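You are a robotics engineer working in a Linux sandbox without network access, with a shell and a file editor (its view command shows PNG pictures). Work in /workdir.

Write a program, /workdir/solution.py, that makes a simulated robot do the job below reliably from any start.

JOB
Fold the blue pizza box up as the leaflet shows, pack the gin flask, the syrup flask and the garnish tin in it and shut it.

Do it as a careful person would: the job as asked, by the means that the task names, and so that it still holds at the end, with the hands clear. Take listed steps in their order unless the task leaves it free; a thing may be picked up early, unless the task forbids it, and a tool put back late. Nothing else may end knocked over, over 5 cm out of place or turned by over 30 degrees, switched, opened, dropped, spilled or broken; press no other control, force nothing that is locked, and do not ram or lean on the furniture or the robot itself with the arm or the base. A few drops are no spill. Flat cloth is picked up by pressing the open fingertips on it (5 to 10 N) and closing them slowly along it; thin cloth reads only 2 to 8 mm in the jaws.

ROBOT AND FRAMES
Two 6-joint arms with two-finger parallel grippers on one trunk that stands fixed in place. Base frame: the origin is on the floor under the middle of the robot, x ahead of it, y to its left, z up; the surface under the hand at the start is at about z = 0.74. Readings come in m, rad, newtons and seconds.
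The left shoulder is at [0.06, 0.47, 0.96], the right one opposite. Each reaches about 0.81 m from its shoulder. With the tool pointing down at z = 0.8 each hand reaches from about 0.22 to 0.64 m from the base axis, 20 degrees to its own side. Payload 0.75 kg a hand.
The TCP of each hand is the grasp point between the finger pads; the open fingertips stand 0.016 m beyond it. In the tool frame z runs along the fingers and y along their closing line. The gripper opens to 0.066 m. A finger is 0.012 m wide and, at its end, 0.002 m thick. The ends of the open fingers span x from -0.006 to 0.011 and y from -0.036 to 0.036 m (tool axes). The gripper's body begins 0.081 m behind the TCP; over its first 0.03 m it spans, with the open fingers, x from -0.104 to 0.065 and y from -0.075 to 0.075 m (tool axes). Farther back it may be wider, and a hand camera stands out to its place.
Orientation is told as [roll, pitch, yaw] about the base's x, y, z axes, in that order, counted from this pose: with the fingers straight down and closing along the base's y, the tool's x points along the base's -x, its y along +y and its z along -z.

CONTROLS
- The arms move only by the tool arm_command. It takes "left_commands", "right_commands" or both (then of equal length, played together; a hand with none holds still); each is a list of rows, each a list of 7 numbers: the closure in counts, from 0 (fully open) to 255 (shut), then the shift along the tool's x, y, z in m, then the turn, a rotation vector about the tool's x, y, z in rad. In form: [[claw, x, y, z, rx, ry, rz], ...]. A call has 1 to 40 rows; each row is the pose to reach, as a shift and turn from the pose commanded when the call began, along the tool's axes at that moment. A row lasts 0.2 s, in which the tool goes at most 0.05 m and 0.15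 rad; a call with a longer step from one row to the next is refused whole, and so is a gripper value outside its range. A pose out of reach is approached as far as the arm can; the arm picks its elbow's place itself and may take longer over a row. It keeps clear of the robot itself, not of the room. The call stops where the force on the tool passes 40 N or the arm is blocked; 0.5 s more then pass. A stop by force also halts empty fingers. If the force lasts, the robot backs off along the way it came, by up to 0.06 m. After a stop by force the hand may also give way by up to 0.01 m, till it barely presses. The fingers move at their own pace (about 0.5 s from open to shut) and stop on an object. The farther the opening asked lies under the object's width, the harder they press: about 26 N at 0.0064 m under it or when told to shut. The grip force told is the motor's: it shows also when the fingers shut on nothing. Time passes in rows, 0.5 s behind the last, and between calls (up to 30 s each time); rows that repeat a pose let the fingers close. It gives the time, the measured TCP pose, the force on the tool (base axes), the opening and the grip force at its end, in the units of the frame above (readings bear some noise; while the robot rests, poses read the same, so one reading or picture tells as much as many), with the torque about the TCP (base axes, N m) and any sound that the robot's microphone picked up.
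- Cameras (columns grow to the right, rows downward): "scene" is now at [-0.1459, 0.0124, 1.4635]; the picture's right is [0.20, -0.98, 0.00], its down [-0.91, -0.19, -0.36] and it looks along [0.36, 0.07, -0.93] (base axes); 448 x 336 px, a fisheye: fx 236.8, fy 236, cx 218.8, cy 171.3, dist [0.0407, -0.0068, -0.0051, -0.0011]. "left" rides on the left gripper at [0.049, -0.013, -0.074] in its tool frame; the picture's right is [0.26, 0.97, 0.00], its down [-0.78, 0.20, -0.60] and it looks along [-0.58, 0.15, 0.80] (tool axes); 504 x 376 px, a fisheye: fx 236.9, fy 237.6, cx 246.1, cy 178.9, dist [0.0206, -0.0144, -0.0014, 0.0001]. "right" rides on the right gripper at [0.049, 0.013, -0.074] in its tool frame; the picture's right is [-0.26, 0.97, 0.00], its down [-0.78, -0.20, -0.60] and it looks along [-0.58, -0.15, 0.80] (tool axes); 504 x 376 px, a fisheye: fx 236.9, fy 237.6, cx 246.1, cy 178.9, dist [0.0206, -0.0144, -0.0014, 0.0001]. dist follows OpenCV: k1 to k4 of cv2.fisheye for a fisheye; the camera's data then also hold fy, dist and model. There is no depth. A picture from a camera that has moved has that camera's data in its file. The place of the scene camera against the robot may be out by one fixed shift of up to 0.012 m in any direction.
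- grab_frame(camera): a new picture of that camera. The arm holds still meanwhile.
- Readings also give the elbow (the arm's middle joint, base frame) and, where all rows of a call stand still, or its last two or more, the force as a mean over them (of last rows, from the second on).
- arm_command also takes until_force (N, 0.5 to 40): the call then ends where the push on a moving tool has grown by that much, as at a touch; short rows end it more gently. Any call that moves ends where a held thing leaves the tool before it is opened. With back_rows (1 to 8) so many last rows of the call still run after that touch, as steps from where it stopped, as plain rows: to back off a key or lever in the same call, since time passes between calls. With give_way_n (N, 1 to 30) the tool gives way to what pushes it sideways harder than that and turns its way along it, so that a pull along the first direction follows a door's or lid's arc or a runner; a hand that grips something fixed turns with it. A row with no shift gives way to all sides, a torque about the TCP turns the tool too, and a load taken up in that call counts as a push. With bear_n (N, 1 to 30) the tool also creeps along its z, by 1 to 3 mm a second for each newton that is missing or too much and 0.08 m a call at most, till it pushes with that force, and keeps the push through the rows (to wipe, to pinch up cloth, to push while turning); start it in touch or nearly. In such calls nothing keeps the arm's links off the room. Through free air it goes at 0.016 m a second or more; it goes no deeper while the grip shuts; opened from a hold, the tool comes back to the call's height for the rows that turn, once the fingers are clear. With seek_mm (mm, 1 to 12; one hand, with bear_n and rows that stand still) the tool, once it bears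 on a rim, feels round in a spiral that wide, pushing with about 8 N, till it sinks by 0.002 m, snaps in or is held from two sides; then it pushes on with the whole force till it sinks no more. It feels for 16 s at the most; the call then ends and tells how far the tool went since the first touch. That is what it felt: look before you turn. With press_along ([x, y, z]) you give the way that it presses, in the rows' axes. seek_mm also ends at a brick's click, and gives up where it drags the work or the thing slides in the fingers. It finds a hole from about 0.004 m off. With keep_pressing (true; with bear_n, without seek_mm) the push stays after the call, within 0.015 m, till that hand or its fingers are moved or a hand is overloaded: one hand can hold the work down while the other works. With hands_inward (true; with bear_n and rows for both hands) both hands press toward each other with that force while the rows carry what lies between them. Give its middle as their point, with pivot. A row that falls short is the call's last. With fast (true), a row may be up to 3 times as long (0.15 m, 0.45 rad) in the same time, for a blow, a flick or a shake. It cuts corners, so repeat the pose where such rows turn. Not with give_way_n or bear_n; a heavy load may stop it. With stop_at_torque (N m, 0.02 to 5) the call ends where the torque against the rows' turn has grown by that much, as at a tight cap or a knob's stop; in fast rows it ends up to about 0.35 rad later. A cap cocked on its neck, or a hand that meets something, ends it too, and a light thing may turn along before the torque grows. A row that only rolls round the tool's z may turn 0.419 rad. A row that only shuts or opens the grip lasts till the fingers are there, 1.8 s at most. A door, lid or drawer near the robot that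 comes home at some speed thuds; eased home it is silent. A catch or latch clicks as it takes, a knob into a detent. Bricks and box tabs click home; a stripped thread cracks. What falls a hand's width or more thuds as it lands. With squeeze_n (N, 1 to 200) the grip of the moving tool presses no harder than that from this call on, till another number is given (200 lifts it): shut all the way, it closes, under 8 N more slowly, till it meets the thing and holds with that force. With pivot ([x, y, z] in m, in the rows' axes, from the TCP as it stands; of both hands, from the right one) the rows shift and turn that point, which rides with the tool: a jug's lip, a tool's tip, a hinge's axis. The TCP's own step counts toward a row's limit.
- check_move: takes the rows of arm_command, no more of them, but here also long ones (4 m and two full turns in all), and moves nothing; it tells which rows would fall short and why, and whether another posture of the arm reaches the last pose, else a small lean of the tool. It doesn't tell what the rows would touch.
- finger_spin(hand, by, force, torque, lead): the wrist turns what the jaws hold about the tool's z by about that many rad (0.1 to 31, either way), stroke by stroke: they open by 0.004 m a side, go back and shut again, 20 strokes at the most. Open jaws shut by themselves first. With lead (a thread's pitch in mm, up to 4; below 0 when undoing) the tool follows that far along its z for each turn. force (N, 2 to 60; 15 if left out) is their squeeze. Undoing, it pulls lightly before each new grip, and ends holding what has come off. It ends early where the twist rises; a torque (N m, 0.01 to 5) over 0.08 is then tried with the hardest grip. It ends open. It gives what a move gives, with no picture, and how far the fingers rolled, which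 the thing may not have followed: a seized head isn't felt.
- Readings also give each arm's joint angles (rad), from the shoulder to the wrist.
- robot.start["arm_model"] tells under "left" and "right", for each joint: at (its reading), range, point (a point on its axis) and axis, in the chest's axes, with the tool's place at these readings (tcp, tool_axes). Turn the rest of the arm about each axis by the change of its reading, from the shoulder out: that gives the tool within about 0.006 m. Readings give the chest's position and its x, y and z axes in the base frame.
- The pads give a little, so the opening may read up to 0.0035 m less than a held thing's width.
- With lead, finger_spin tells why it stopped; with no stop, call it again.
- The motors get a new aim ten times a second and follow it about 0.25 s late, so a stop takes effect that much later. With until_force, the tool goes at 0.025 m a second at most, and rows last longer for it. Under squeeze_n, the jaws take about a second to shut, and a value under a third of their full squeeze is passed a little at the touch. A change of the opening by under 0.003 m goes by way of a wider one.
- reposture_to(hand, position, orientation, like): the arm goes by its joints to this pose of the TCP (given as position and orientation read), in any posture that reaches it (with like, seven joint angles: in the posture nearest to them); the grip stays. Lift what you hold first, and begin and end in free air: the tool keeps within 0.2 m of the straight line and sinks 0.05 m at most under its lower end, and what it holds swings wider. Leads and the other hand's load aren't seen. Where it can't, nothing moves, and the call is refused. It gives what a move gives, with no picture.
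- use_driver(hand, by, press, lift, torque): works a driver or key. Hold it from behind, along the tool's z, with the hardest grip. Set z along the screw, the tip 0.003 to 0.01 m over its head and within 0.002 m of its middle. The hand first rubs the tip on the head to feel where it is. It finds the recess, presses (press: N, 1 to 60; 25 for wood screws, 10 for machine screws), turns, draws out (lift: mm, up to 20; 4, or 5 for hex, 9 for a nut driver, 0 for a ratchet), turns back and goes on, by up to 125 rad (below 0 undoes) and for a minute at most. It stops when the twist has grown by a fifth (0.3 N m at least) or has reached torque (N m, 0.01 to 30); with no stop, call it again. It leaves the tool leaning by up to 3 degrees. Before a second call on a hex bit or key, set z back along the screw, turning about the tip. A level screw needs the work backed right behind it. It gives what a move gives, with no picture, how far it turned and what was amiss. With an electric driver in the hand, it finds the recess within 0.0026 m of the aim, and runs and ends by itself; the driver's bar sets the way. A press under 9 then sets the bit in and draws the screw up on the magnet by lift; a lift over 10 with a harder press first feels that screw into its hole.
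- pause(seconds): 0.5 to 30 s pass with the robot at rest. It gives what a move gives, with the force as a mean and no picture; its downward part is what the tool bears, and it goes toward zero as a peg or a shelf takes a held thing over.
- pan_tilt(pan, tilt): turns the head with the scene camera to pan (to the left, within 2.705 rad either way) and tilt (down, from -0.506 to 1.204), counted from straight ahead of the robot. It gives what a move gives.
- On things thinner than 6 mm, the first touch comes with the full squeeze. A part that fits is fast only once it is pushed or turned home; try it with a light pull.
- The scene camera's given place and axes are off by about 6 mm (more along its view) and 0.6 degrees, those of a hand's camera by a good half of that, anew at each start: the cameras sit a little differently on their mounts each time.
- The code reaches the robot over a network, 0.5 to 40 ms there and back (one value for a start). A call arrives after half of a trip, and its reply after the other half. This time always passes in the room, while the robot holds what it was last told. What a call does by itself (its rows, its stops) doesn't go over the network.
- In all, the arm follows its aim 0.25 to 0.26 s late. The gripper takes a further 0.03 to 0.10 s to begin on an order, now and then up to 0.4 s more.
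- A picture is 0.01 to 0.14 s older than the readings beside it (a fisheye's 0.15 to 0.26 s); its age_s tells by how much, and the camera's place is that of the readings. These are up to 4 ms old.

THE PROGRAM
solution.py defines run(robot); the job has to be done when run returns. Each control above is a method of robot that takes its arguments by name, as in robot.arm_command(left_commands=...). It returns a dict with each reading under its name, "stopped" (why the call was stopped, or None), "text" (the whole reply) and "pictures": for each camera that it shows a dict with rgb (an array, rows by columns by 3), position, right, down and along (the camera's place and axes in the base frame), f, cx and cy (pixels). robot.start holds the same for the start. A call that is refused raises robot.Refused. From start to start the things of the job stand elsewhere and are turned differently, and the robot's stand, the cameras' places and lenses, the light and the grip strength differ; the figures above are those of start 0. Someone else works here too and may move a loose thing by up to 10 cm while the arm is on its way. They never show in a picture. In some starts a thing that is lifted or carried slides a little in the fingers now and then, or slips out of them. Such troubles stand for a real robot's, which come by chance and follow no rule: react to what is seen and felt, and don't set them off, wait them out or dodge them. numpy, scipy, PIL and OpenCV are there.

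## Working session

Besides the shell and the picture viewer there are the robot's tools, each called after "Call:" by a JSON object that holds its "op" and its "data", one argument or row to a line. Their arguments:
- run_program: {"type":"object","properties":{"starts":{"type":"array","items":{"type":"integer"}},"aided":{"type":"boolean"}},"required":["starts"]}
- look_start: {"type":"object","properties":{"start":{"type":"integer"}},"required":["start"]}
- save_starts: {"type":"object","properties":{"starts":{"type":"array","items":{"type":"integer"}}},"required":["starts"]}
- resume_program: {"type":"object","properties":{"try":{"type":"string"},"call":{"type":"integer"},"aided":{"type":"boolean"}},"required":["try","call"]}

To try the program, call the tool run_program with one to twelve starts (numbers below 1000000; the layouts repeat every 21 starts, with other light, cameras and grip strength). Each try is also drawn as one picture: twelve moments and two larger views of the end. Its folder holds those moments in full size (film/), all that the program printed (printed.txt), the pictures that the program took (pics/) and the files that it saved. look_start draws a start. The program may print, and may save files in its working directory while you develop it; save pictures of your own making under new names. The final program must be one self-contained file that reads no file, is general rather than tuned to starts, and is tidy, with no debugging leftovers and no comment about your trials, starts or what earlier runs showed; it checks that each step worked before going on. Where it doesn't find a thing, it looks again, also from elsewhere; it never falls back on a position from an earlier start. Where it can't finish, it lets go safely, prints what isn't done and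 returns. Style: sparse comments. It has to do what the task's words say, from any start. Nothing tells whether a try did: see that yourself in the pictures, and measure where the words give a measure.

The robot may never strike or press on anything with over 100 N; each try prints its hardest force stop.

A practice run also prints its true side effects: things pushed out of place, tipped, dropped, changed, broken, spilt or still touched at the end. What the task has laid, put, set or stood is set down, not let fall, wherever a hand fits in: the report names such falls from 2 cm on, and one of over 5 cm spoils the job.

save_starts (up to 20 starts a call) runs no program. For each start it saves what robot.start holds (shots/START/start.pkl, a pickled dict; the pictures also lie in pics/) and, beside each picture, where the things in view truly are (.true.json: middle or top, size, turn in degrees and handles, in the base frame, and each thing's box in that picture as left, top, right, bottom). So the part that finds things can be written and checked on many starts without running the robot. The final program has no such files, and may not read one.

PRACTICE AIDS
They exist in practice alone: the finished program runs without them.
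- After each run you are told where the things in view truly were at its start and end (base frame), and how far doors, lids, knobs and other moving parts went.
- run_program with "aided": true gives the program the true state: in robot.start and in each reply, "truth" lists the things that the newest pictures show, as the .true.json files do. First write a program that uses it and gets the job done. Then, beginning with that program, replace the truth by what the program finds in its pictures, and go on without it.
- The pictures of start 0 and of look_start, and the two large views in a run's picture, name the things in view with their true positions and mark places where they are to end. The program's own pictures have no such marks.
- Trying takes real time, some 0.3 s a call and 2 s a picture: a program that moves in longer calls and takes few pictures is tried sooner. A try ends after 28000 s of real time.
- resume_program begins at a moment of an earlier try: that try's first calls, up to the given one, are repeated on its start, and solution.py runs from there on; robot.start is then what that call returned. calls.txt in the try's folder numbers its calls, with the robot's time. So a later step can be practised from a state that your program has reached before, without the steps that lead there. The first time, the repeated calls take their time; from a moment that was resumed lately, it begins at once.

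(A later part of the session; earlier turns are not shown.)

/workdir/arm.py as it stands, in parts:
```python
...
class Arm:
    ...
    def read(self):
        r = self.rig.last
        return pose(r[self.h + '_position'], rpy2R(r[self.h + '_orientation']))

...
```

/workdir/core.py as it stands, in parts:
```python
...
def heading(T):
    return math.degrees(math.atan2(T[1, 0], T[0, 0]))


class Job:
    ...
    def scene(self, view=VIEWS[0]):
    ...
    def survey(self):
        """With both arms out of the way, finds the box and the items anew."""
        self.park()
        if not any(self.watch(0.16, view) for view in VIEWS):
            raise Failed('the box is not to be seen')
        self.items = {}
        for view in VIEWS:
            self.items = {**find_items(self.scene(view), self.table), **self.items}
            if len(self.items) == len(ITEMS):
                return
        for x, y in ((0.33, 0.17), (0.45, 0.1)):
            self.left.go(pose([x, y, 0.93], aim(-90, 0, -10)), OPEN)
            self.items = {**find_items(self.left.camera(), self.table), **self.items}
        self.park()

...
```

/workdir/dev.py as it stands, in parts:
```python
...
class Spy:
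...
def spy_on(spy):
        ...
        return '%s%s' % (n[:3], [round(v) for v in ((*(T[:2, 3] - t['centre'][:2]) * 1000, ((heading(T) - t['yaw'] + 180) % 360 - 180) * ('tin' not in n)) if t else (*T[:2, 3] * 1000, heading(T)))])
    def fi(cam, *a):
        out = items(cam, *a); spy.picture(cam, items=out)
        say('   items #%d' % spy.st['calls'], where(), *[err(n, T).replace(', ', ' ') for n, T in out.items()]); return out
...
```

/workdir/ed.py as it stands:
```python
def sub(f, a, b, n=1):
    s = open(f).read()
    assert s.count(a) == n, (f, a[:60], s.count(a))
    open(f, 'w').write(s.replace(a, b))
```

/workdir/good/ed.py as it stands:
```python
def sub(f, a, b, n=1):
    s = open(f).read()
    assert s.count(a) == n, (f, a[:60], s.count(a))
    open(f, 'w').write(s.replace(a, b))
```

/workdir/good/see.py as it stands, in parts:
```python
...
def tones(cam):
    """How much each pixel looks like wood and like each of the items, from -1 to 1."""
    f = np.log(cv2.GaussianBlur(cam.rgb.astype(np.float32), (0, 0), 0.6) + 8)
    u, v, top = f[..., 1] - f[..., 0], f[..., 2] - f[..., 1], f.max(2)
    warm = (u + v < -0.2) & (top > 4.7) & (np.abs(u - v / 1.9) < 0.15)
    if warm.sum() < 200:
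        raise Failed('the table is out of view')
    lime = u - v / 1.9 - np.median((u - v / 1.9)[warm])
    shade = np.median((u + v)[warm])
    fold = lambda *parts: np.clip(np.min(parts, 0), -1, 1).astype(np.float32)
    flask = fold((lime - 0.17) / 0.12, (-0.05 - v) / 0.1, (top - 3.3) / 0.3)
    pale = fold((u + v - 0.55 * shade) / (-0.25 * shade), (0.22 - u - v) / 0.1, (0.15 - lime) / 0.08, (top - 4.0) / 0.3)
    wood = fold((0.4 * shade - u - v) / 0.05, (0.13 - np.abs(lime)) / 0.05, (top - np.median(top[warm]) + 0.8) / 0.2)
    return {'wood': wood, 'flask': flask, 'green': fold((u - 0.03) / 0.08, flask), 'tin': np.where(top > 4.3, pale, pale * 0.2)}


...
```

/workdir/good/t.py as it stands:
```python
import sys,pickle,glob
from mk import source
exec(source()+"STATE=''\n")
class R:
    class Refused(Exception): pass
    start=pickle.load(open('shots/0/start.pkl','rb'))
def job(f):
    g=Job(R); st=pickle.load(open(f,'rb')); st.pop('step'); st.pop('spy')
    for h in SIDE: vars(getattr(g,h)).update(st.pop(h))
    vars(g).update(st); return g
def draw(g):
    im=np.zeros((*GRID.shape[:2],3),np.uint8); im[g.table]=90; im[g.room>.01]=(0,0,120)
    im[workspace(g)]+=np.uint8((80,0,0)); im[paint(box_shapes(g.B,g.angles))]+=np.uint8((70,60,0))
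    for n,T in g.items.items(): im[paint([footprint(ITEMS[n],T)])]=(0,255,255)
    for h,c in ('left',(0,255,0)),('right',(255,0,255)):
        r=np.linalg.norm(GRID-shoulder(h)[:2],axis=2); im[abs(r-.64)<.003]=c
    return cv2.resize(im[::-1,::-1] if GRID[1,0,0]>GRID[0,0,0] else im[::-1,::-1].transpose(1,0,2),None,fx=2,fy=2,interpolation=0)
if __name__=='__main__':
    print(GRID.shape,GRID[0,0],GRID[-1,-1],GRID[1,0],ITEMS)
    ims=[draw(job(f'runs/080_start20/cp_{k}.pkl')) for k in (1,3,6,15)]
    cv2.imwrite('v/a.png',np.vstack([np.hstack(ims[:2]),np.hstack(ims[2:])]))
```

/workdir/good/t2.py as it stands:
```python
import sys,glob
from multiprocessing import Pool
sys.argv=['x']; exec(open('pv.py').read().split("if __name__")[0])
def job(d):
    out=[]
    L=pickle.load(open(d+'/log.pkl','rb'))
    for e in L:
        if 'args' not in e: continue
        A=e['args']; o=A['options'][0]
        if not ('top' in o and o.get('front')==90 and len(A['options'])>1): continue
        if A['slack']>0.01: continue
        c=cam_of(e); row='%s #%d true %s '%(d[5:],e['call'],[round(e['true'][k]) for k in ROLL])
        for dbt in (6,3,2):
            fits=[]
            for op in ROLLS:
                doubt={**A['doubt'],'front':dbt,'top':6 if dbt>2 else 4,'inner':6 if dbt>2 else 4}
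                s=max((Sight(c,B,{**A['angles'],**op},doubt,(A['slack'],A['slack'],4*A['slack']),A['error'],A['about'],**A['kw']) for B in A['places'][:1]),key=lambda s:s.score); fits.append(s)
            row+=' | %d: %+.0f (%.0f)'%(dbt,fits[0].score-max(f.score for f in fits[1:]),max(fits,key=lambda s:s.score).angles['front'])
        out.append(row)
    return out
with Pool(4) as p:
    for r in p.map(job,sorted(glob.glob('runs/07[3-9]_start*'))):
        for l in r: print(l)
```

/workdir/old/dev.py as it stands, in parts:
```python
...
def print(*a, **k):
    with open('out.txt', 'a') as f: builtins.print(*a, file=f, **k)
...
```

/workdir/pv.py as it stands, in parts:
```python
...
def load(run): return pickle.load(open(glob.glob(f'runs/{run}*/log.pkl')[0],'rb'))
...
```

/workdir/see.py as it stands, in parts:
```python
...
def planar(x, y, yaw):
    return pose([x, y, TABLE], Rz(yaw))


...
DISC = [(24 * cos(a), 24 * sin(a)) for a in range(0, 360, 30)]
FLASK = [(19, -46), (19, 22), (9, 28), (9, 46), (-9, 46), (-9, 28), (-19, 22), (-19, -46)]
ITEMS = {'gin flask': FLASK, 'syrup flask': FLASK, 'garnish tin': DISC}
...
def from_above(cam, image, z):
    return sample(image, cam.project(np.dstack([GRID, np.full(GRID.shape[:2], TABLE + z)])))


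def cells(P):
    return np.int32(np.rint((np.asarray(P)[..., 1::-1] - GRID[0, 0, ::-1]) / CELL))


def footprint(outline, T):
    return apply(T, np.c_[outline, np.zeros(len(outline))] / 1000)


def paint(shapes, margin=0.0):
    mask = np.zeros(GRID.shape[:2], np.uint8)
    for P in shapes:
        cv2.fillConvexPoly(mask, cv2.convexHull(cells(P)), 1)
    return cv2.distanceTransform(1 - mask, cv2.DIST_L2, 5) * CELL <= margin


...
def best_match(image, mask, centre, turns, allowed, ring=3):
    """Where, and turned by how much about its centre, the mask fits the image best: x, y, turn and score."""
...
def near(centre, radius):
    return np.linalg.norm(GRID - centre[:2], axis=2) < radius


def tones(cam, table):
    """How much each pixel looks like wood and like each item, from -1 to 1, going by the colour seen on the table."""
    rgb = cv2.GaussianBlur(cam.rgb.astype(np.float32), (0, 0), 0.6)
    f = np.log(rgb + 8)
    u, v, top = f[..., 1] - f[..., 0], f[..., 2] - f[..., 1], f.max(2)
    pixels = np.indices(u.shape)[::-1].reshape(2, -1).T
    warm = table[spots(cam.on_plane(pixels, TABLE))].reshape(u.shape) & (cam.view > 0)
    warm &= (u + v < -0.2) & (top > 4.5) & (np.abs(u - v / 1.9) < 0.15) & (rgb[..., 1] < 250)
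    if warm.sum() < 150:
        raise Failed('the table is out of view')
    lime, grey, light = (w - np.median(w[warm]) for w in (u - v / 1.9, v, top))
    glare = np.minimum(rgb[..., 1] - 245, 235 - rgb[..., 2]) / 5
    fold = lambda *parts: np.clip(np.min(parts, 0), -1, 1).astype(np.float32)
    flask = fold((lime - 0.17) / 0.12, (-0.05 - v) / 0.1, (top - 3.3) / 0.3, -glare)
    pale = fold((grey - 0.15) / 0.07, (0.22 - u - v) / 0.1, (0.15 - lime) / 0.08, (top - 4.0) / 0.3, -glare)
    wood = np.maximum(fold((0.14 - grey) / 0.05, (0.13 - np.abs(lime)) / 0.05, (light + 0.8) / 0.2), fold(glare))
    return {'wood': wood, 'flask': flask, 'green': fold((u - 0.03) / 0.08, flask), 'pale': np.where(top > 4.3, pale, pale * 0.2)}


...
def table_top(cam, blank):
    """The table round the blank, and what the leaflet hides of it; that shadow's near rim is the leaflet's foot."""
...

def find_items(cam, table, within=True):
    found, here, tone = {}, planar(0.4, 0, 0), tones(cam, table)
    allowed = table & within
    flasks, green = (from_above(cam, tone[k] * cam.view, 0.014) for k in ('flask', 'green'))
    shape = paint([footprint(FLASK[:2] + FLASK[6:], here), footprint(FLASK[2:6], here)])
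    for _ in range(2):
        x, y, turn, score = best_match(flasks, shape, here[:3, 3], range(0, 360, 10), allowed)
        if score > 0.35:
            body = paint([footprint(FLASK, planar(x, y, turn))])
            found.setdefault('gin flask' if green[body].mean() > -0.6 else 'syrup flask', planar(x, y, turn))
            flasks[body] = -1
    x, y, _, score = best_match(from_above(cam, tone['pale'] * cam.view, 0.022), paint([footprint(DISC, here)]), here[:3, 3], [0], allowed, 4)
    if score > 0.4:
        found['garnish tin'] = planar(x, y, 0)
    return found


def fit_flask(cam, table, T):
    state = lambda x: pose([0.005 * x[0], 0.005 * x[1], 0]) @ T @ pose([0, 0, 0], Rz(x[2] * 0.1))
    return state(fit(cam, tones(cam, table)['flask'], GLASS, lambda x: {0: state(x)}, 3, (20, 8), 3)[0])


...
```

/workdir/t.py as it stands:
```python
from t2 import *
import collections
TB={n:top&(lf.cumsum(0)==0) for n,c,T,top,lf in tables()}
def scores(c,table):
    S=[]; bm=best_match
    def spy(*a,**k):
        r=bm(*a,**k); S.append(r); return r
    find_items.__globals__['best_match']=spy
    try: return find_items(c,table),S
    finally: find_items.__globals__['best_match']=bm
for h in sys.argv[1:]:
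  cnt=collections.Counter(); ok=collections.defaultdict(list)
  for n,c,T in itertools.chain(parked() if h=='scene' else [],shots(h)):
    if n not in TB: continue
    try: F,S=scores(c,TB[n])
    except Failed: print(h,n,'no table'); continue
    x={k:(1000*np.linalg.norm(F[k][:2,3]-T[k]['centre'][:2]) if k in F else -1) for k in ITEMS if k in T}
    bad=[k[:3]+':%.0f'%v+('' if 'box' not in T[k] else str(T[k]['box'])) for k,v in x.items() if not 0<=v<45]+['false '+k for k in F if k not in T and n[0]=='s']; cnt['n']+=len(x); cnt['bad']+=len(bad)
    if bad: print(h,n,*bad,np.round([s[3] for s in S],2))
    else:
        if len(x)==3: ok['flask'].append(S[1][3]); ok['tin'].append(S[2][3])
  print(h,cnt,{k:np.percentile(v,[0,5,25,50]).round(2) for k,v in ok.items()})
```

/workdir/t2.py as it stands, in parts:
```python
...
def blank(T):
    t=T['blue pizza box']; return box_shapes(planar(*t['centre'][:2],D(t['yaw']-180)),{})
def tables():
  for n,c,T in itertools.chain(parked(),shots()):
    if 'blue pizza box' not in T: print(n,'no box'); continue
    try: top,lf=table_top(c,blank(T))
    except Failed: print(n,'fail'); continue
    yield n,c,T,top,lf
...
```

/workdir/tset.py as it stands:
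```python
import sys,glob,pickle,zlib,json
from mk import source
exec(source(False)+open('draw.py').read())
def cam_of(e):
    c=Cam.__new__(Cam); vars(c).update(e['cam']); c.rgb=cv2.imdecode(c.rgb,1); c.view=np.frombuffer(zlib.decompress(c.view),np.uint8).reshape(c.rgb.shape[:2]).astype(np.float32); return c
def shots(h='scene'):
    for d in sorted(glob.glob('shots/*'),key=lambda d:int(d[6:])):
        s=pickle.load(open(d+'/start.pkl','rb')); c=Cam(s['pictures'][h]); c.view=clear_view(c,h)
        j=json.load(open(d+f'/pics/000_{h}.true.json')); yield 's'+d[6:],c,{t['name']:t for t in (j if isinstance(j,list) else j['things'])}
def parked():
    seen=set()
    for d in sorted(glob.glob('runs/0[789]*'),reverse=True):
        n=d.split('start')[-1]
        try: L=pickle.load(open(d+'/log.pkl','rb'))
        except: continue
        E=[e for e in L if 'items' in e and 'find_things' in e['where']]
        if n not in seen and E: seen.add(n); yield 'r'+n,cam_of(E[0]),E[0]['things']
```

```bash
cd /workdir && cat > t3.py <<'E'
from t2 import *
h=sys.argv[1]; want=dict(a.split(':') for a in sys.argv[2:])
TB={n:top&(lf.cumsum(0)==0) for n,c,T,top,lf in tables()}
ims=[]
for n,c,T in itertools.chain(parked() if h=='scene' else [],shots(h)):
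    if n not in want: continue
    k=[k for k in ITEMS if k.startswith(want[n])][0]; tn=tones(c,TB[n]); z=.022 if 'tin' in k else .014
    x,y=cells(np.array(T[k]['centre'])); cut=lambda im: cv2.resize(cv2.getRectSubPix(im,(50,50),(float(x),float(y)))[::-1,::-1],(200,200))
    a=cut(from_above(c,c.rgb,z))[...,::-1]; b=cut(from_above(c,tn['pale' if 'tin' in k else 'flask'],z))
    im=np.hstack([a,np.uint8(127+127*b)[...,None].repeat(3,2)]); cv2.putText(im,n,(5,20),0,0.6,(0,0,255),2); ims.append(im)
    if 'syr' in k:
        P=from_above(c,c.rgb,z)[y-12:y+13,x-12:x+13].reshape(-1,3); print(n,P[np.argsort(P[:,2])[[10,40,80,120,400]]].tolist())
while len(ims)%3: ims.append(0*ims[0])
cv2.imwrite('v/a.png',np.vstack([np.hstack(ims[i:i+3]) for i in range(0,len(ims),3)]))
E
python3 t3.py scene s12:syr s103:syr s116:syr s131:syr s136:syr s149:syr s138:syr s11:gar s142:gar r36:gar s128:syr r2:syr
```

```text
r2 [[142, 103, 33], [154, 124, 41], [163, 134, 57], [165, 128, 69], [242, 223, 114]]
s12 [[26, 13, 0], [28, 14, 1], [70, 46, 8], [128, 97, 28], [201, 157, 100]]
s103 [[140, 101, 37], [150, 112, 49], [166, 125, 59], [206, 159, 72], [246, 212, 151]]
s116 [[187, 169, 72], [207, 191, 89], [185, 165, 102], [215, 198, 110], [226, 217, 149]]
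s128 [[136, 110, 35], [157, 136, 50], [159, 131, 72], [209, 199, 85], [193, 172, 135]]
s131 [[106, 72, 17], [159, 116, 47], [240, 179, 64], [247, 203, 82], [255, 253, 142]]
s136 [[150, 108, 42], [163, 120, 49], [193, 148, 61], [237, 187, 71], [249, 220, 142]]
s138 [[14, 9, 1], [18, 12, 5], [15, 13, 10], [18, 17, 13], [148, 118, 80]]
s149 [[171, 126, 33], [190, 146, 51], [211, 168, 76], [217, 172, 95], [255, 253, 149]]
```

View /workdir/v/a.png

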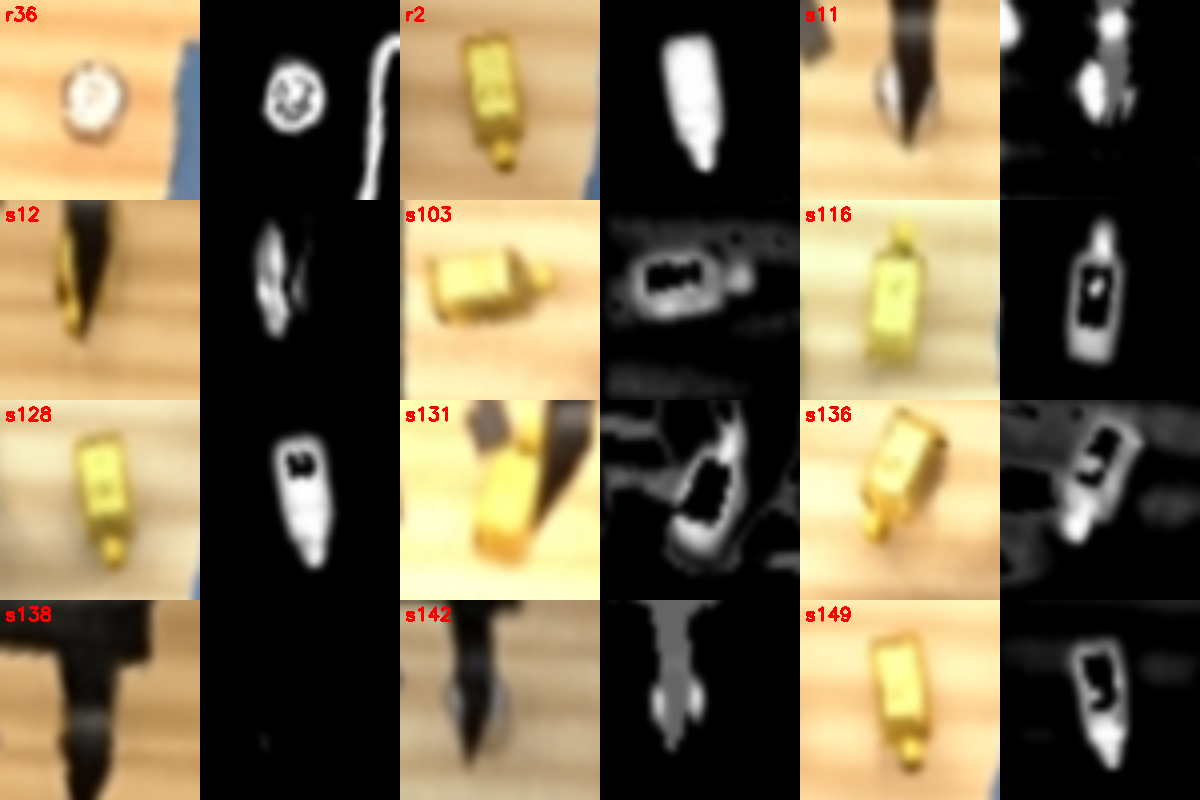

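```bash
cd /workdir && python3 - <<'E'
from ed import sub
sub('see.py',"(top - 3.3) / 0.3, -glare)","(top - 3.3) / 0.3, np.maximum((245 - rgb[..., 0]) / 8, (-0.04 - grey) / 0.08))")
sub('see.py',"(top - 4.0) / 0.3, -glare)","(top - 4.0) / 0.3)")
sub('see.py',"""    glare = np.minimum(rgb[..., 1] - 245, 235 - rgb[..., 2]) / 5
""","")
sub('see.py',"np.maximum(fold((0.14 - grey) / 0.05, (0.13 - np.abs(lime)) / 0.05, (light + 0.8) / 0.2), fold(glare))",
 "np.maximum(fold((0.14 - grey) / 0.05, (0.13 - np.abs(lime)) / 0.05, (light + 0.8) / 0.2), fold(rgb[..., 1] - 245, 225 - rgb[..., 2]))")
E
python3 t2.py | awk '{e=substr($2,5)+0; if (e>0.016||e<-0.016|| $4=="NOLEAF" || $4=="leaf") print}'; python3 t.py scene left; python3 t3.py left s5:gar s103:gar s110:gar s124:gar s131:gar s144:gar s145:gar s9:syr s104:syr s106:syr s113:gin s156:syr
```

```text
r39 edge+0.000 near0.20 leaf n11098 x-0.085 y-0.28 0.21
r35 edge+0.003 near0.20 leaf n15490 x-0.094 y-0.28 0.25
r18 edge-0.003 near0.20 leaf n11267 x-0.087 y-0.29 0.21
r14 edge+0.000 near0.20 leaf n15186 x-0.093 y-0.27 0.25
r3 edge-0.006 near0.20 leaf n16077 x-0.093 y-0.31 0.22
r17 edge-0.003 near0.20 leaf n10406 x-0.089 y-0.27 0.22
s0 edge+0.018 near0.26 
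s1 edge+0.027 near0.24 
s18 edge+0.000 near0.21 leaf n8644 x-0.070 y-0.22 0.50
s134 edge-0.009 near0.26 leaf n5674 x-0.065 y-0.18 0.21
s142 edge+0.021 near0.24 leaf n8553 x-0.089 y-0.20 0.23
scene s11 gar:557[78, 144, 91, 155] [0.65 0.65 0.47]
scene s12 syr:-1[142, 65, 155, 84] [0.61 0.32 0.8 ]
scene s138 syr:-1 [0.64 0.15 0.75]
scene s142 gar:310[121, 109, 135, 122] [0.69 0.68 0.41]
scene Counter({'n': 321, 'bad': 4}) {'flask': array([0.35, 0.49, 0.59, 0.64]), 'tin': array([0.49, 0.58, 0.7 , 0.74])}
left s3 gin:-1[169, -31, 240, 5] [0.83 0.25 0.78]
left s6 syr:-1 [0.66 0.24 0.84]
left s7 gin:-1[109, -69, 193, 4] syr:-1[184, -36, 241, 31] [0.33 0.33 0.87]
left s9 syr:-1[157, 120, 208, 153] [0.76 0.4  0.84]
left s14 syr:-1[207, -34, 280, 39] [0.77 0.35 0.64]
left s20 syr:-1 gar:-1[133, 190, 151, 214] [0.74 0.25 0.26]
left s103 gar:-1[145, 166, 173, 195] [0.79 0.5  0.39]
left s104 syr:-1[166, 138, 192, 170] [0.64 0.27 0.63]
left s108 gin:-1[82, -84, 175, -34] gar:-1[215, -74, 263, -36] [0.8  0.24 0.39]
left s111 syr:-1 [0.74 0.24 0.86]
left s112 gin:-1[120, -53, 201, 22] [0.54 0.25 0.76]
left s113 gin:-1[172, 130, 194, 165] [0.74 0.25 0.82]
left s119 syr:-1[192, -37, 262, 40] [0.77 0.34 0.7 ]
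left s120 syr:47[155, 161, 205, 183] [0.74 0.58 0.8 ]
left s124 gar:-1[158, 171, 170, 193] [0.78 0.64 0.35]
left s131 gar:-1[133, 164, 163, 194] [0.76 0.64 0.31]
left s132 syr:-1[136, 161, 168, 208] [0.74 0.25 0.77]
left s138 syr:48[203, 203, 228, 237] [0.74 0.7  0.86]
left s141 syr:47[158, 162, 198, 184] [0.77 0.58 0.75]
left s144 gar:-1[134, 174, 164, 204] [0.79 0.65 0.34]
left s145 gar:-1[146, 179, 168, 206] [0.81 0.4  0.39]
left s146 no table
left s148 gin:-1[164, -27, 255, 22] [0.8  0.3  0.72]
left s150 gin:-1[161, -29, 248, 16] [0.71 0.25 0.82]
left s153 syr:-1[139, 159, 169, 205] [0.76 0.25 0.8 ]
left s155 gin:-1[154, 127, 191, 169] [0.77 0.29 0.75]
left s156 syr:-1[154, 117, 207, 149] [0.7  0.37 0.83]
left Counter({'n': 240, 'bad': 29}) {'flask': array([0.37, 0.45, 0.61, 0.7 ]), 'tin': array([0.42, 0.45, 0.68, 0.75])}
s9 [[47, 35, 22], [101, 74, 28], [49, 41, 32], [137, 102, 36], [176, 136, 90]]
s104 [[10, 9, 7], [16, 12, 11], [91, 76, 28], [57, 45, 35], [63, 52, 42]]
s106 [[122, 97, 37], [162, 123, 48], [172, 128, 58], [181, 143, 74], [255, 255, 163]]
s156 [[65, 48, 15], [66, 56, 20], [85, 64, 26], [92, 74, 32], [126, 104, 77]]
```

View /workdir/v/a.png

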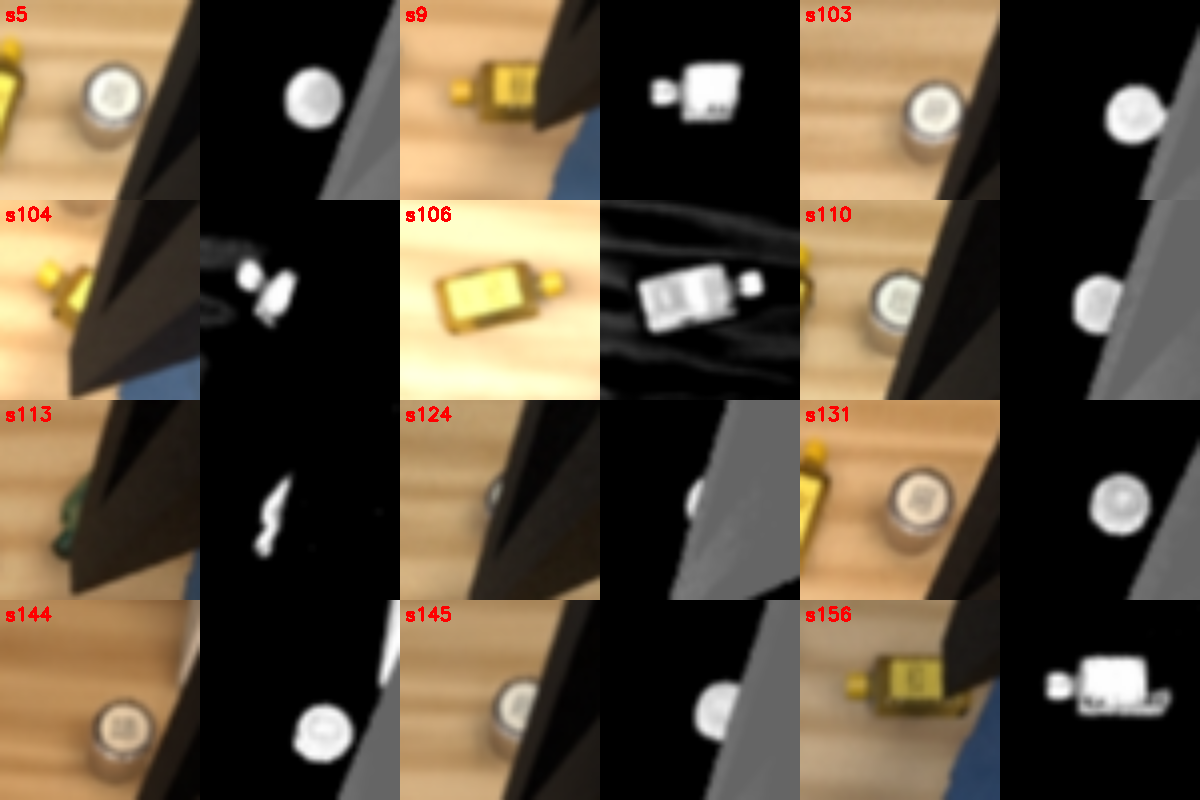

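```bash
cd /workdir && python3 - <<'E'
s=open('see.py').read()
a=s.index('def find_items('); b=s.index('def fit_flask(')
s=s[:a]+'''def find_items(cam, table, within=True):
    found, here, tone = {}, planar(0.4, 0, 0), tones(cam, table)
    flasks, green, pale = (from_above(cam, tone[k] * cam.view, z) for k, z in (('flask', 0.014), ('green', 0.014), ('pale', 0.022)))
    shape = paint([footprint(FLASK[:2] + FLASK[6:], here), footprint(FLASK[2:6], here)])
    for _ in range(2):
        x, y, turn, score = best_match(flasks, shape, here[:3, 3], range(0, 360, 10), table & within)
        if score > 0.35:
            body = paint([footprint(FLASK, planar(x, y, turn))])
            gin = (green[body] > 0).sum() > 0.15 * (flasks[body] > 0).sum()
            found.setdefault('gin flask' if gin else 'syrup flask', planar(x, y, turn))
            flasks[body] = -1
    pale[~table] = -1
    x, y, _, score = best_match(pale, paint([footprint(DISC, here)]), here[:3, 3], [0], table & within, 4)
    if score > 0.49:
        found['garnish tin'] = planar(x, y, 0)
    return found


'''+s[b:]
open('see.py','w').write(s)
E
cat > t3.py <<'E'
from t2 import *
import collections
res=collections.defaultdict(list)
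bm=best_match
for d in sorted(glob.glob('runs/07[6-9]*')+glob.glob('runs/08*')):
    try: L=pickle.load(open(d+'/log.pkl','rb'))
    except: continue
    E=[e for e in L if 'items' in e]
    if not E or 'find_things' not in E[0]['where']: continue
    top,lf=table_top(cam_of(E[0]),blank(E[0]['things'])); tb=top&(lf.cumsum(0)==0)
    for e in E:
        c=cam_of(e); T=e['things']; hand_=c.rgb.shape[0]>340
        name=e['item'][0] if 'item' in e else None
        if hand_ and not name: continue
        S=[]
        def spy(*a,**k): r=bm(*a,**k); S.append(r); return r
        find_items.__globals__['best_match']=spy
        try: F=find_items(c,tb,near(np.array(T[name]['centre']),.14) if name else True)
        except Failed: print(d,e['call'],'no table'); continue
        for k in [name] if name else ITEMS:
            err=1000*np.linalg.norm(F[k][:2,3]-T[k]['centre'][:2]) if k in F else -1
            sc=S[2][3] if 'tin' in k else max([s[3] for s in S[:2] if k in F and np.allclose(s[:2],F[k][:2,3])]+[0])
            if not 0<=err<30: print(d,e['call'],'hand' if hand_ else 'scene',k,round(err),np.round([s[3] for s in S],2),k in e['items'])
            else:
                res[hand_,k].append(sc)
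                if 'flask' in k:
                    tn=tones(c,tb); body=paint([footprint(FLASK,F[k])]); g_,f_=[from_above(c,tn[q]*c.view,.014)[body]>0 for q in ('green','flask')]; res[hand_,k,'green'].append(g_.sum()/f_.sum())
                    dt=(heading(F[k])-T[k]['yaw']+180)%360-180
                    if abs(dt)>25: print(d,e['call'],hand_,k,'turn',dt)
for k,v in sorted(res.items()): print(k,len(v),np.percentile(v,[0,5,50,95,100]).round(2))
E
python3 t3.py; python3 t.py scene left right | awk '/Counter/ || /(gar|gin|syr):[0-9][0-9][0-9]/ || /false/ || /no table/ || /^scene/'
```

```text
runs/080_start20 393 scene garnish tin 425 [0.69 0.61 0.52] True
runs/080_start20 598 scene garnish tin 425 [0.61 0.59 0.54] True
runs/080_start20 601 hand garnish tin -1 [0.7  0.42 0.3 ] True
runs/080_start29 152 scene gin flask -1 [0.68 0.27 0.83] True
runs/080_start29 282 scene gin flask -1 [0.68 0.27 0.84] True
runs/080_start29 487 True gin flask turn 32.0
(False, 'garnish tin') 82 [0.61 0.67 0.76 0.82 0.84]
(False, 'gin flask') 82 [0.54 0.59 0.68 0.72 0.76]
(False, 'gin flask', 'green') 82 [0.34 0.36 0.57 0.78 0.83]
(False, 'syrup flask') 84 [0.38 0.58 0.68 0.73 0.75]
(False, 'syrup flask', 'green') 84 [0. 0. 0. 0. 0.]
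(True, 'garnish tin') 55 [0.5  0.63 0.82 0.9  0.94]
(True, 'gin flask') 107 [0.38 0.62 0.73 0.79 0.82]
(True, 'gin flask', 'green') 107 [0.43 0.66 0.79 0.84 0.85]
(True, 'syrup flask') 84 [0.43 0.59 0.76 0.8  0.86]
(True, 'syrup flask', 'green') 84 [0.   0.   0.   0.02 0.05]
scene s11 gar:262[78, 144, 91, 155] [0.65 0.65 0.61]
scene s12 syr:-1[142, 65, 155, 84] [0.61 0.32 0.8 ]
scene s125 gar:180[86, 246, 99, 259] [0.69 0.66 0.55]
scene s138 syr:-1 [0.64 0.15 0.75]
scene s142 gar:636[121, 109, 135, 122] [0.69 0.68 0.51]
scene Counter({'n': 321, 'bad': 5}) {'flask': array([0.35, 0.49, 0.59, 0.64]), 'tin': array([0.49, 0.65, 0.7 , 0.75])}
left s102 gar:234[151, 174, 176, 198] [0.78 0.74 0.59]
left s103 gar:270[145, 166, 173, 195] [0.79 0.5  0.53]
left s108 gin:-1[82, -84, 175, -34] gar:404[215, -74, 263, -36] [0.8  0.24 0.55]
left s123 gar:209[149, 176, 173, 202] [0.75 0.73 0.53]
left s144 gar:202[134, 174, 164, 204] [0.79 0.65 0.5 ]
left s145 gar:278[146, 179, 168, 206] [0.81 0.4  0.53]
left s146 no table
left Counter({'n': 240, 'bad': 30}) {'flask': array([0.35, 0.39, 0.56, 0.69]), 'tin': array([0.55, 0.61, 0.7 , 0.77])}
right s0 gar:692[406, -45, 474, 25] [0.65 0.43 0.52]
right s1 gar:245 [0.65 0.63 0.52]
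right s2 gin:-1[451, 34, 497, 112] gar:204 [0.68 0.34 0.49]
right s3 gar:419[456, -2, 492, 46] [0.58 0.49 0.57]
right s4 gar:191[412, 123, 435, 141] [0.75 0.63 0.56]
right s5 syr:-1[426, 124, 450, 145] gar:616 [0.61 0.25 0.49]
right s7 gar:375[389, 104, 416, 124] [0.78 0.62 0.6 ]
right s8 gar:418[353, -46, 413, 7] [0.6  0.46 0.55]
right s10 gar:351[419, 111, 448, 131] [0.6  0.44 0.55]
right s11 gar:265 [0.64 0.53 0.66]
right s12 syr:-1 gar:233[392, 110, 423, 131] [0.55 0.25 0.65]
right s14 gar:449[445, 35, 484, 81] [0.75 0.54 0.57]
right s16 gin:-1[323, -20, 397, 34] gar:532 [0.47 0.33 0.54]
right s17 gin:-1[423, -48, 484, 26] syr:-1[472, 48, 509, 113] gar:510[459, 20, 499, 71] [0.25 0.25 0.6 ]
right s18 gin:-1[362, -53, 441, 36] syr:-1[438, -10, 492, 47] gar:199[404, 129, 428, 144] [0.27 0.27 0.56]
right s19 gar:226 [0.73 0.62 0.55]
right s100 gar:440 [0.62 0.58 0.59]
right s102 syr:-1[420, 3, 467, 46] gar:222[387, 116, 411, 137] [0.43 0.28 0.51]
right s103 gar:372 [0.76 0.54 0.65]
right s104 gar:330[385, 126, 398, 132] [0.71 0.66 0.5 ]
right s106 gar:385 [0.66 0.51 0.54]
right s109 gar:440[413, 125, 435, 141] [0.74 0.61 0.61]
right s110 syr:-1[438, 131, 462, 150] gar:200 [0.58 0.28 0.62]
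right s112 gar:242 [0.77 0.64 0.65]
right s116 gin:-1[448, -8, 499, 69] gar:498[461, 119, 483, 145] [0.41 0.25 0.52]
right s117 syr:-1 gar:310[386, 107, 416, 133] [0.66 0.25 0.5 ]
right s121 gar:528 [0.74 0.69 0.56]
right s124 gar:598 [0.73 0.57 0.66]
right s125 gar:453[398, 130, 422, 147] [0.73 0.4  0.53]
right s127 gin:-1[353, -68, 465, 34] gar:242[433, 118, 460, 137] [0.37 0.25 0.52]
right s128 gin:-1[450, 19, 494, 89] gar:384[415, 106, 441, 125] [0.62 0.25 0.49]
right s130 gar:307[422, 122, 437, 129] [0.74 0.65 0.56]
right s131 syr:-1[456, 122, 467, 130] gar:224 [0.46 0.25 0.51]
right s134 syr:-1[443, 16, 502, 84] gar:460[359, -74, 425, -26] [0.66 0.25 0.58]
right s137 gar:390 [0.54 0.39 0.54]
right s144 syr:-1[446, 10, 498, 65] gar:190 [0.49 0.25 0.54]
right s145 gar:219 [0.73 0.55 0.53]
right s148 gar:244 [0.7  0.67 0.58]
right s149 gin:-1 syr:-1[470, 11, 494, 52] gar:500[466, 87, 496, 125] [0.25 0.25 0.55]
right s150 gar:491[443, -18, 489, 40] [0.64 0.38 0.53]
right s151 gar:237[428, 135, 447, 146] [0.65 0.49 0.57]
right s152 gar:319[394, 107, 424, 134] [0.48 0.45 0.57]
right s154 gar:415[402, 104, 425, 117] [0.78 0.65 0.59]
right s156 gar:581[433, 15, 476, 66] [0.57 0.52 0.64]
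right Counter({'n': 243, 'bad': 107}) {'flask': array([0.38, 0.4 , 0.45, 0.5 ]), 'tin': array([0.54, 0.55, 0.6 , 0.67])}
```

```bash
cd /workdir && python3 - <<'E'
from ed import sub
sub('see.py',"    pale[~table] = -1\n","")
E
python3 t3.py; python3 t.py scene left right | awk '/Counter/ || /(gar|gin|syr):[0-9][0-9][0-9]/ || /false/ || /no table/ || /^scene/'; python3 pv.py 080_start20 1 3 393n 598n 601n >/dev/null; python3 - <<'E'
import cv2,numpy as np
a=cv2.imread('v/a.png'); b=[cv2.resize(cv2.imread(p),(a.shape[1]//3,a.shape[0])) for p in ('shots/125/pics/000_scene.png','shots/146/pics/000_left.png','shots/146/pics/000_scene.png')]
b=np.hstack(b); cv2.imwrite('v/a.png',np.vstack([a[:,:b.shape[1]],b]))
E
```

```text
runs/076_start5 66 hand garnish tin -1 [0.46 0.22 0.49] True
runs/076_start5 475 hand garnish tin -1 [0.24 0.24 0.42] True
runs/080_start20 393 scene garnish tin -1 [0.69 0.61 0.42] True
runs/080_start20 598 scene garnish tin -1 [0.61 0.59 0.49] True
runs/080_start20 601 hand garnish tin -1 [0.7  0.42 0.44] True
runs/080_start29 152 scene gin flask -1 [0.68 0.27 0.83] True
runs/080_start29 282 scene gin flask -1 [0.68 0.27 0.84] True
runs/080_start29 487 True gin flask turn 32.0
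(False, 'garnish tin') 82 [0.55 0.64 0.75 0.81 0.84]
(False, 'gin flask') 82 [0.54 0.59 0.68 0.72 0.76]
(False, 'gin flask', 'green') 82 [0.34 0.36 0.57 0.78 0.83]
(False, 'syrup flask') 84 [0.38 0.58 0.68 0.73 0.75]
(False, 'syrup flask', 'green') 84 [0. 0. 0. 0. 0.]
(True, 'garnish tin') 53 [0.52 0.65 0.82 0.9  0.94]
(True, 'gin flask') 107 [0.38 0.62 0.73 0.79 0.82]
(True, 'gin flask', 'green') 107 [0.43 0.66 0.79 0.84 0.85]
(True, 'syrup flask') 84 [0.43 0.59 0.76 0.8  0.86]
(True, 'syrup flask', 'green') 84 [0.   0.   0.   0.02 0.05]
scene s11 gar:-1[78, 144, 91, 155] [0.65 0.65 0.47]
scene s12 syr:-1[142, 65, 155, 84] [0.61 0.32 0.8 ]
scene s138 syr:-1 [0.64 0.15 0.75]
scene s142 gar:-1[121, 109, 135, 122] [0.69 0.68 0.41]
scene Counter({'n': 321, 'bad': 4}) {'flask': array([0.35, 0.49, 0.59, 0.64]), 'tin': array([0.49, 0.58, 0.7 , 0.74])}
left s146 no table
left Counter({'n': 240, 'bad': 30}) {'flask': array([0.35, 0.39, 0.56, 0.69]), 'tin': array([0.55, 0.61, 0.7 , 0.77])}
right Counter({'n': 243, 'bad': 107}) {'flask': array([0.38, 0.4 , 0.45, 0.5 ]), 'tin': array([0.53, 0.53, 0.54, 0.59])}
```

View /workdir/v/a.png

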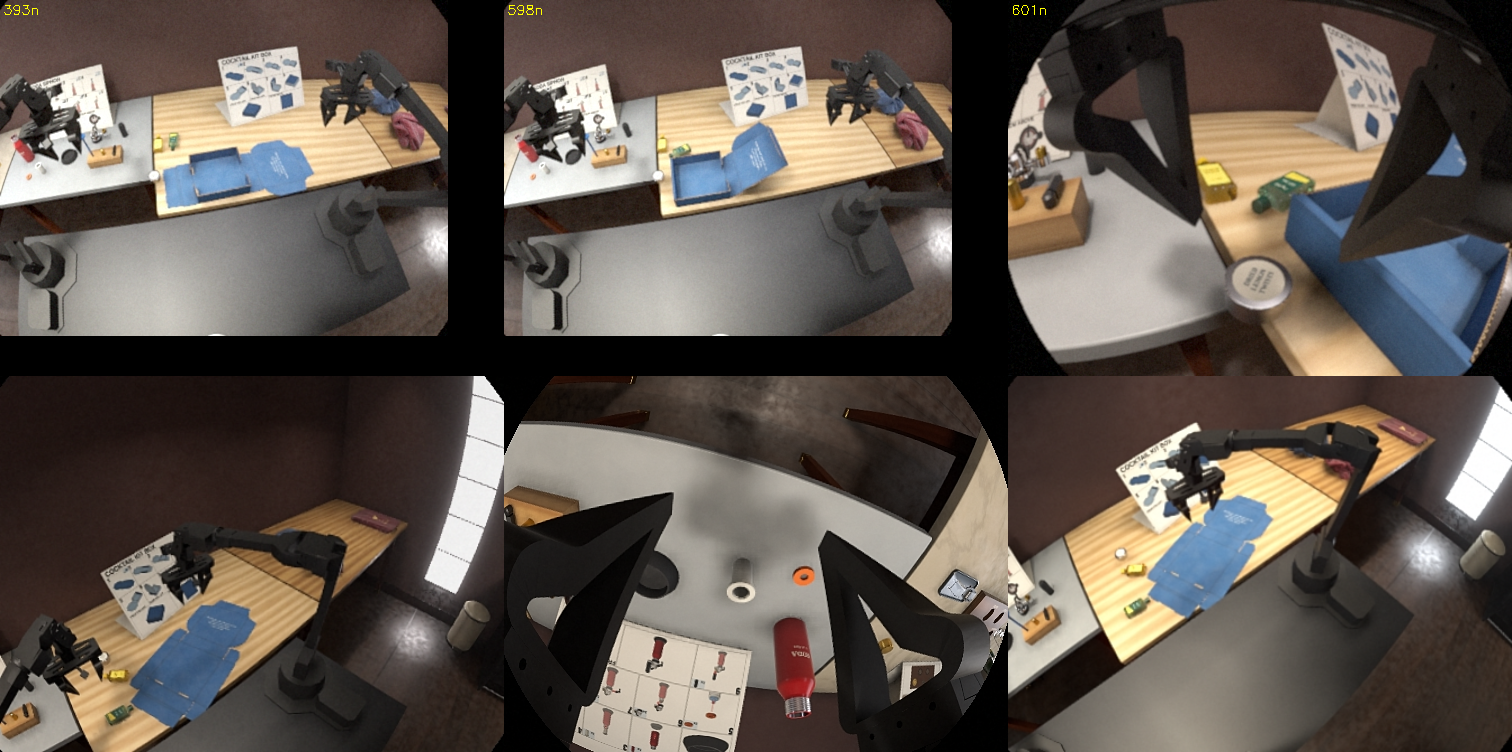

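```bash
cd /workdir && python3 - <<'E'
from ed import sub
sub('see.py',"def find_items(cam, table, within=True):","def find_items(cam, table, within=True, least=0.4):")
sub('see.py',"if score > 0.49:","if score > least:")
sub('core.py',"find_items(self.scene(view), self.table)","find_items(self.scene(view), self.table, least=0.49)")
sub('dev.py',"""    def fi(cam, *a):
        out = items(cam, *a);""","""    def fi(cam, *a, **kw):
        out = items(cam, *a, **kw);""")
E
for d in runs/078* runs/079* runs/08[0-2]*; do echo "== $d"; grep -m1 -o "box=[^ ]*" $d/out.txt; grep -E "^#[0-9]+ (together|play)?.*drag" $d/out.txt | grep -v "press\|park\|rise" | cut -c1-170; done | head -90; grep -n "drag" runs/082_start39/out.txt | cut -c1-200 | head -60
```

```text
== runs/078_start2
box=329,-241,-8,0
#90 drag:65 r[4 -20 3] o66 f0.0 box=348,-188,-9,0
#91 drag:68 r[8 -19 38] o66 f0.0
#102 drag:65 r[-2 -61 3] o66 f0.0 box=360,-149,-9,0
#103 drag:68 r[1 -59 37] o66 f0.0
== runs/078_start6
box=345,-154,29,0
#68 drag:65 l[56 173 2] o66 f0.0 r[20 -240 4] o66 f0.0 box=363,-145,0,0
#69 drag:68 r[26 -236 40] o66 f0.0
#70 drag:68 l[56 169 31] o66 f0.2
== runs/078_start7
box=445,-97,13,0
#82 drag:65 l[-13 159 7] o66 f0.9 F[-8 19 19] r[-18 -248 5] o66 f0.1 box=392,-132,3,0
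#83 drag:68 r[-7 -244 44] o66 f0.1
#84 drag:68 l[-10 161 35] o66 f0.0
#107 drag:65 l[-5 160 7] o66 f0.5 r[16 -245 4] o66 f0.1 box=375,-132,-1,0
#108 drag:68 r[25 -242 42] o66 f0.2
#109 drag:68 l[-3 158 39] o66 f0.0
#129 drag:65 l[0 159 8] o66 f0.0 r[24 -246 4] o66 f0.0 box=370,-131,-2,0
#130 drag:68 r[32 -243 41] o66 f0.0
#131 drag:68 l[1 156 39] o66 f0.0
#144 drag:65 r[-2 -74 4] o66 f0.0 box=359,-140,-2,0
#145 drag:68 r[1 -72 37] o66 f0.0
== runs/078_start9
box=389,-175,-22,0
#68 drag:65 l[-7 175 6] o66 f0.0 r[88 -164 3] o66 f0.0 box=342,-139,-13,0
#69 drag:68 r[91 -164 38] o66 f0.0
#70 drag:68 l[-7 173 33] o66 f0.1
== runs/079_start10
box=330,-143,-5,0
#42 drag:65 r[8 -69 3] o66 f0.0 box=354,-142,-5,0
#43 drag:68 r[6 -66 37] o66 f0.1
== runs/079_start13
box=391,-181,-14,0
#49 drag:65 l[-9 173 8] o66 f0.1 r[44 -235 4] o66 f0.1 box=365,-140,-6,0
#50 drag:68 r[47 -237 39] o66 f0.0
#51 drag:68 l[-6 167 37] o66 f0.0 box=362,-137,-6,0
== runs/079_start16
box=457,-233,0,0
#66 drag:65 l[-7 190 7] o66 f0.1 r[14 -233 3] o66 f0.0 box=371,-152,-2,0
#67 drag:68 r[21 -232 38] o66 f0.2
#68 drag:68 l[-4 185 36] o66 f0.0 box=369,-148,-2,0
== runs/079_start19
box=441,-203,12,0
#49 drag:65 l[-3 180 8] o66 f0.7 r[16 -239 4] o66 f0.1 box=370,-143,-2,0
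#50 drag:68 r[24 -240 37] o66 f0.0
#51 drag:68 l[2 174 39] o66 f0.0 box=369,-140,-2,0
== runs/080_start10
box=330,-143,-5,0
#39 drag:65 r[12 -69 3] o66 f0.1 box=350,-142,-5,0
#40 drag:68 r[12 -65 37] o66 f0.1
== runs/080_start20
box=388,-287,21,0
#108 drag:65 l[8 201 5] o66 f0.1 r[11 -218 4] o66 f0.5 box=367,-161,0,0 gin=341,71,-114,0,11
#109 drag:68 r[19 -221 40] o66 f0.1
#110 drag:68 l[7 197 33] o66 f0.0 box=366,-158,0,0 gin=341,74,-112,0,11
#185 drag:65 l[6 182 4] o66 f0.4 r[31 -244 4] o66 f0.5 box=362,-140,-3,0 gin=293,89,-81,0,11 gar=397,107,-53,0,12
#186 drag:68 r[41 -246 36] o66 f0.1
#187 drag:68 l[5 176 35] o66 f0.1 box=362,-137,-3,0 gin=293,92,-81,0,11 gar=397,111,-54,0,12
== runs/080_start29
box=457,-305,-10,0
#75 drag:65 r[-61 -5 2] o66 f0.0 box=408,-216,-10,0
#76 drag:68 r[-57 -4 36] o66 f0.0
#95 drag:65 l[-11 176 7] o66 f0.0 r[35 -232 3] o66 f0.1 box=369,-146,-6,0
#96 drag:68 r[41 -233 39] o66 f0.1
#97 drag:68 l[-7 173 33] o66 f0.0 box=367,-143,-5,0
== runs/080_start35
box=260,-151,1,0
#64 drag:65 l[49 183 5] o66 f0.1 r[63 -117 4] o66 f0.0 box=347,-143,-8,0
#65 drag:68 r[63 -115 38] o66 f0.0
#66 drag:68 l[48 179 35] o66 f0.1 box=348,-140,-8,0
== runs/082_start20
box=388,-287,21,0
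#105 drag:65 l[15 197 5] o66 f1.1 r[7 -222 4] o66 f0.7 box=366,-157,1,0
#106 drag:68 r[16 -225 40] o66 f0.0
#107 drag:68 l[13 192 36] o66 f0.1 box=366,-154,1,0
== runs/082_start32
box=444,-298,-3,0
#59 drag:65 r[-31 -22 3] o66 f0.0 box=386,-187,1,0
#60 drag:68 r[-29 -24 35] o66 f0.1
#80 drag:65 l[1 186 2] o66 f0.0 r[33 -240 4] o66 f0.0 box=361,-143,-5,0
#81 drag:68 r[39 -240 38] o66 f0.0
#82 drag:68 l[0 179 32] o66 f0.0 box=360,-139,-5,0
== runs/082_start36
box=363,-332,-6,0
#44 drag:65 r[-5 -55 5] o66 f0.0 F[-9 -17 19] box=367,-157,-8,0 gar=422,64,-107,0,12
#45 drag:68 r[-5 -54 35] o66 f0.0
== runs/082_start39
box=359,-283,-37,0
98:#102 press:22<drag:59 r[3 -28 43] o66 f0.1
100:#105 press:24<drag:59 r[2 -28 22] o66 f0.0
101:#106 press:25<drag:59 r[2 -28 13] o66 f0.1
102:#107 press:26<drag:59 r[2 -28 6] o66 f0.1
103:#108 press:27<drag:59 r[2 -30 3] o66 f0.0
104:#109 press:28<drag:59 r[2 -30 3] o66 f0.5
105:#110 drag:65 r[-19 -2 3] o66 f1.1 box=358,-170,-33,0
106:#111 drag:68 r[-15 -2 36] o66 f0.2
107:#112 park:49<drag:69 r[40 -270 329] o66 f0.1
108:   see #113 watch:101<drag:70 116/165 odd3 local[4 1 0] world[4 1] -0 
109:#114 press:22<drag:59 r[2 -115 43] o66 f0.0
111:#117 press:24<drag:59 r[3 -119 23] o66 f0.1
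112:#118 press:25<drag:59 r[3 -119 14] o66 f0.0
113:#119 press:26<drag:59 r[3 -119 7] o66 f0.1
114:#120 press:27<drag:59 r[2 -123 3] o66 f0.0
115:#121 press:28<drag:59 r[2 -123 3] o66 f0.2
116:#122 press:22<drag:59 l[-3 174 44] o66 f0.2
118:#125 press:24<drag:59 l[2 181 23] o66 f0.0
119:#126 press:25<drag:59 l[3 180 15] o66 f0.0
120:#127 press:25<drag:59 l[3 182 13] o66 f0.1
121:#128 press:26<drag:59 l[2 183 7] o66 f0.1
122:#129 press:27<drag:59 l[1 183 5] o66 f0.1
123:#130 press:28<drag:59 l[2 183 6] o66 f0.0
124:#131 drag:65 l[-20 186 5] o66 f0.1 r[90 -100 3] o66 f0.6 top=1.3 box=314,-137,-25,0
125:#132 drag:68 r[89 -98 39] o66 f0.0
126:#133 drag:68 l[-14 185 33] o66 f0.0
127:#134 park:49<drag:69 l[-218 350 351] o66 f0.0
128:#135 park:49<drag:69 r[55 -287 330] o66 f0.0
129:   see #136 watch:101<drag:70 107/167 odd2 local[4 1 0] world[4 1] -0 
130:#137 press:22<drag:59 r[47 -117 43] o66 f0.0
132:#140 press:24<drag:59 r[46 -119 24] o66 f0.1
133:#141 press:25<drag:59 r[47 -120 15] o66 f0.1
134:#142 press:26<drag:59 r[46 -121 7] o66 f0.1
135:#143 press:27<drag:59 r[46 -124 3] o66 f0.1
136:#144 press:28<drag:59 r[46 -124 3] o66 f0.0
137:#145 press:22<drag:59 l[-3 176 42] o66 f0.0
139:#148 press:24<drag:59 l[1 181 23] o66 f0.1
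140:#149 press:25<drag:59 l[1 182 15] o66 f0.1
141:#150 press:26<drag:59 l[2 181 8] o66 f0.1
142:#151 press:27<drag:59 l[2 182 6] o66 f0.1
143:#152 press:28<drag:59 l[1 182 6] o66 f0.1
144:#153 drag:65 l[-10 183 5] o65 f0.1 r[133 -93 3] o66 f0.0 box=310,-132,-23,0
145:#154 drag:68 r[133 -90 38] o66 f0.1
146:#155 drag:68 l[-6 181 37] o66 f0.1
147:#156 park:49<drag:69 l[-208 353 351] o66 f0.2
148:#157 park:49<drag:69 r[51 -290 329] o66 f0.0
149:   see #158 watch:101<drag:70 104/164 odd1 local[3 1 0] world[3 1] -1 
150:#159 press:22<drag:59 r[47 -118 42] o66 f0.1
152:#162 press:24<drag:59 r[48 -120 23] o66 f0.1
153:#163 press:25<drag:59 r[47 -121 15] o66 f0.2
154:#164 press:26<drag:59 r[47 -121 7] o66 f0.1
155:#165 press:27<drag:59 r[46 -124 3] o66 f0.5
156:#166 press:28<drag:59 r[46 -124 3] o66 f0.2
157:#167 press:22<drag:59 l[-2 176 41] o66 f0.1
159:#170 press:24<drag:59 l[3 180 22] o66 f0.1
160:#171 press:25<drag:59 l[4 180 16] o66 f0.1
161:#172 press:26<drag:59 l[3 181 9] o66 f0.1
162:#173 press:27<drag:59 l[3 181 6] o66 f0.1
163:#174 press:28<drag:59 l[2 181 6] o66 f0.0
164:#175 drag:65 l[-10 183 5] o66 f0.1 r[126 -94 3] o66 f0.7 box=313,-134,-22,0
```

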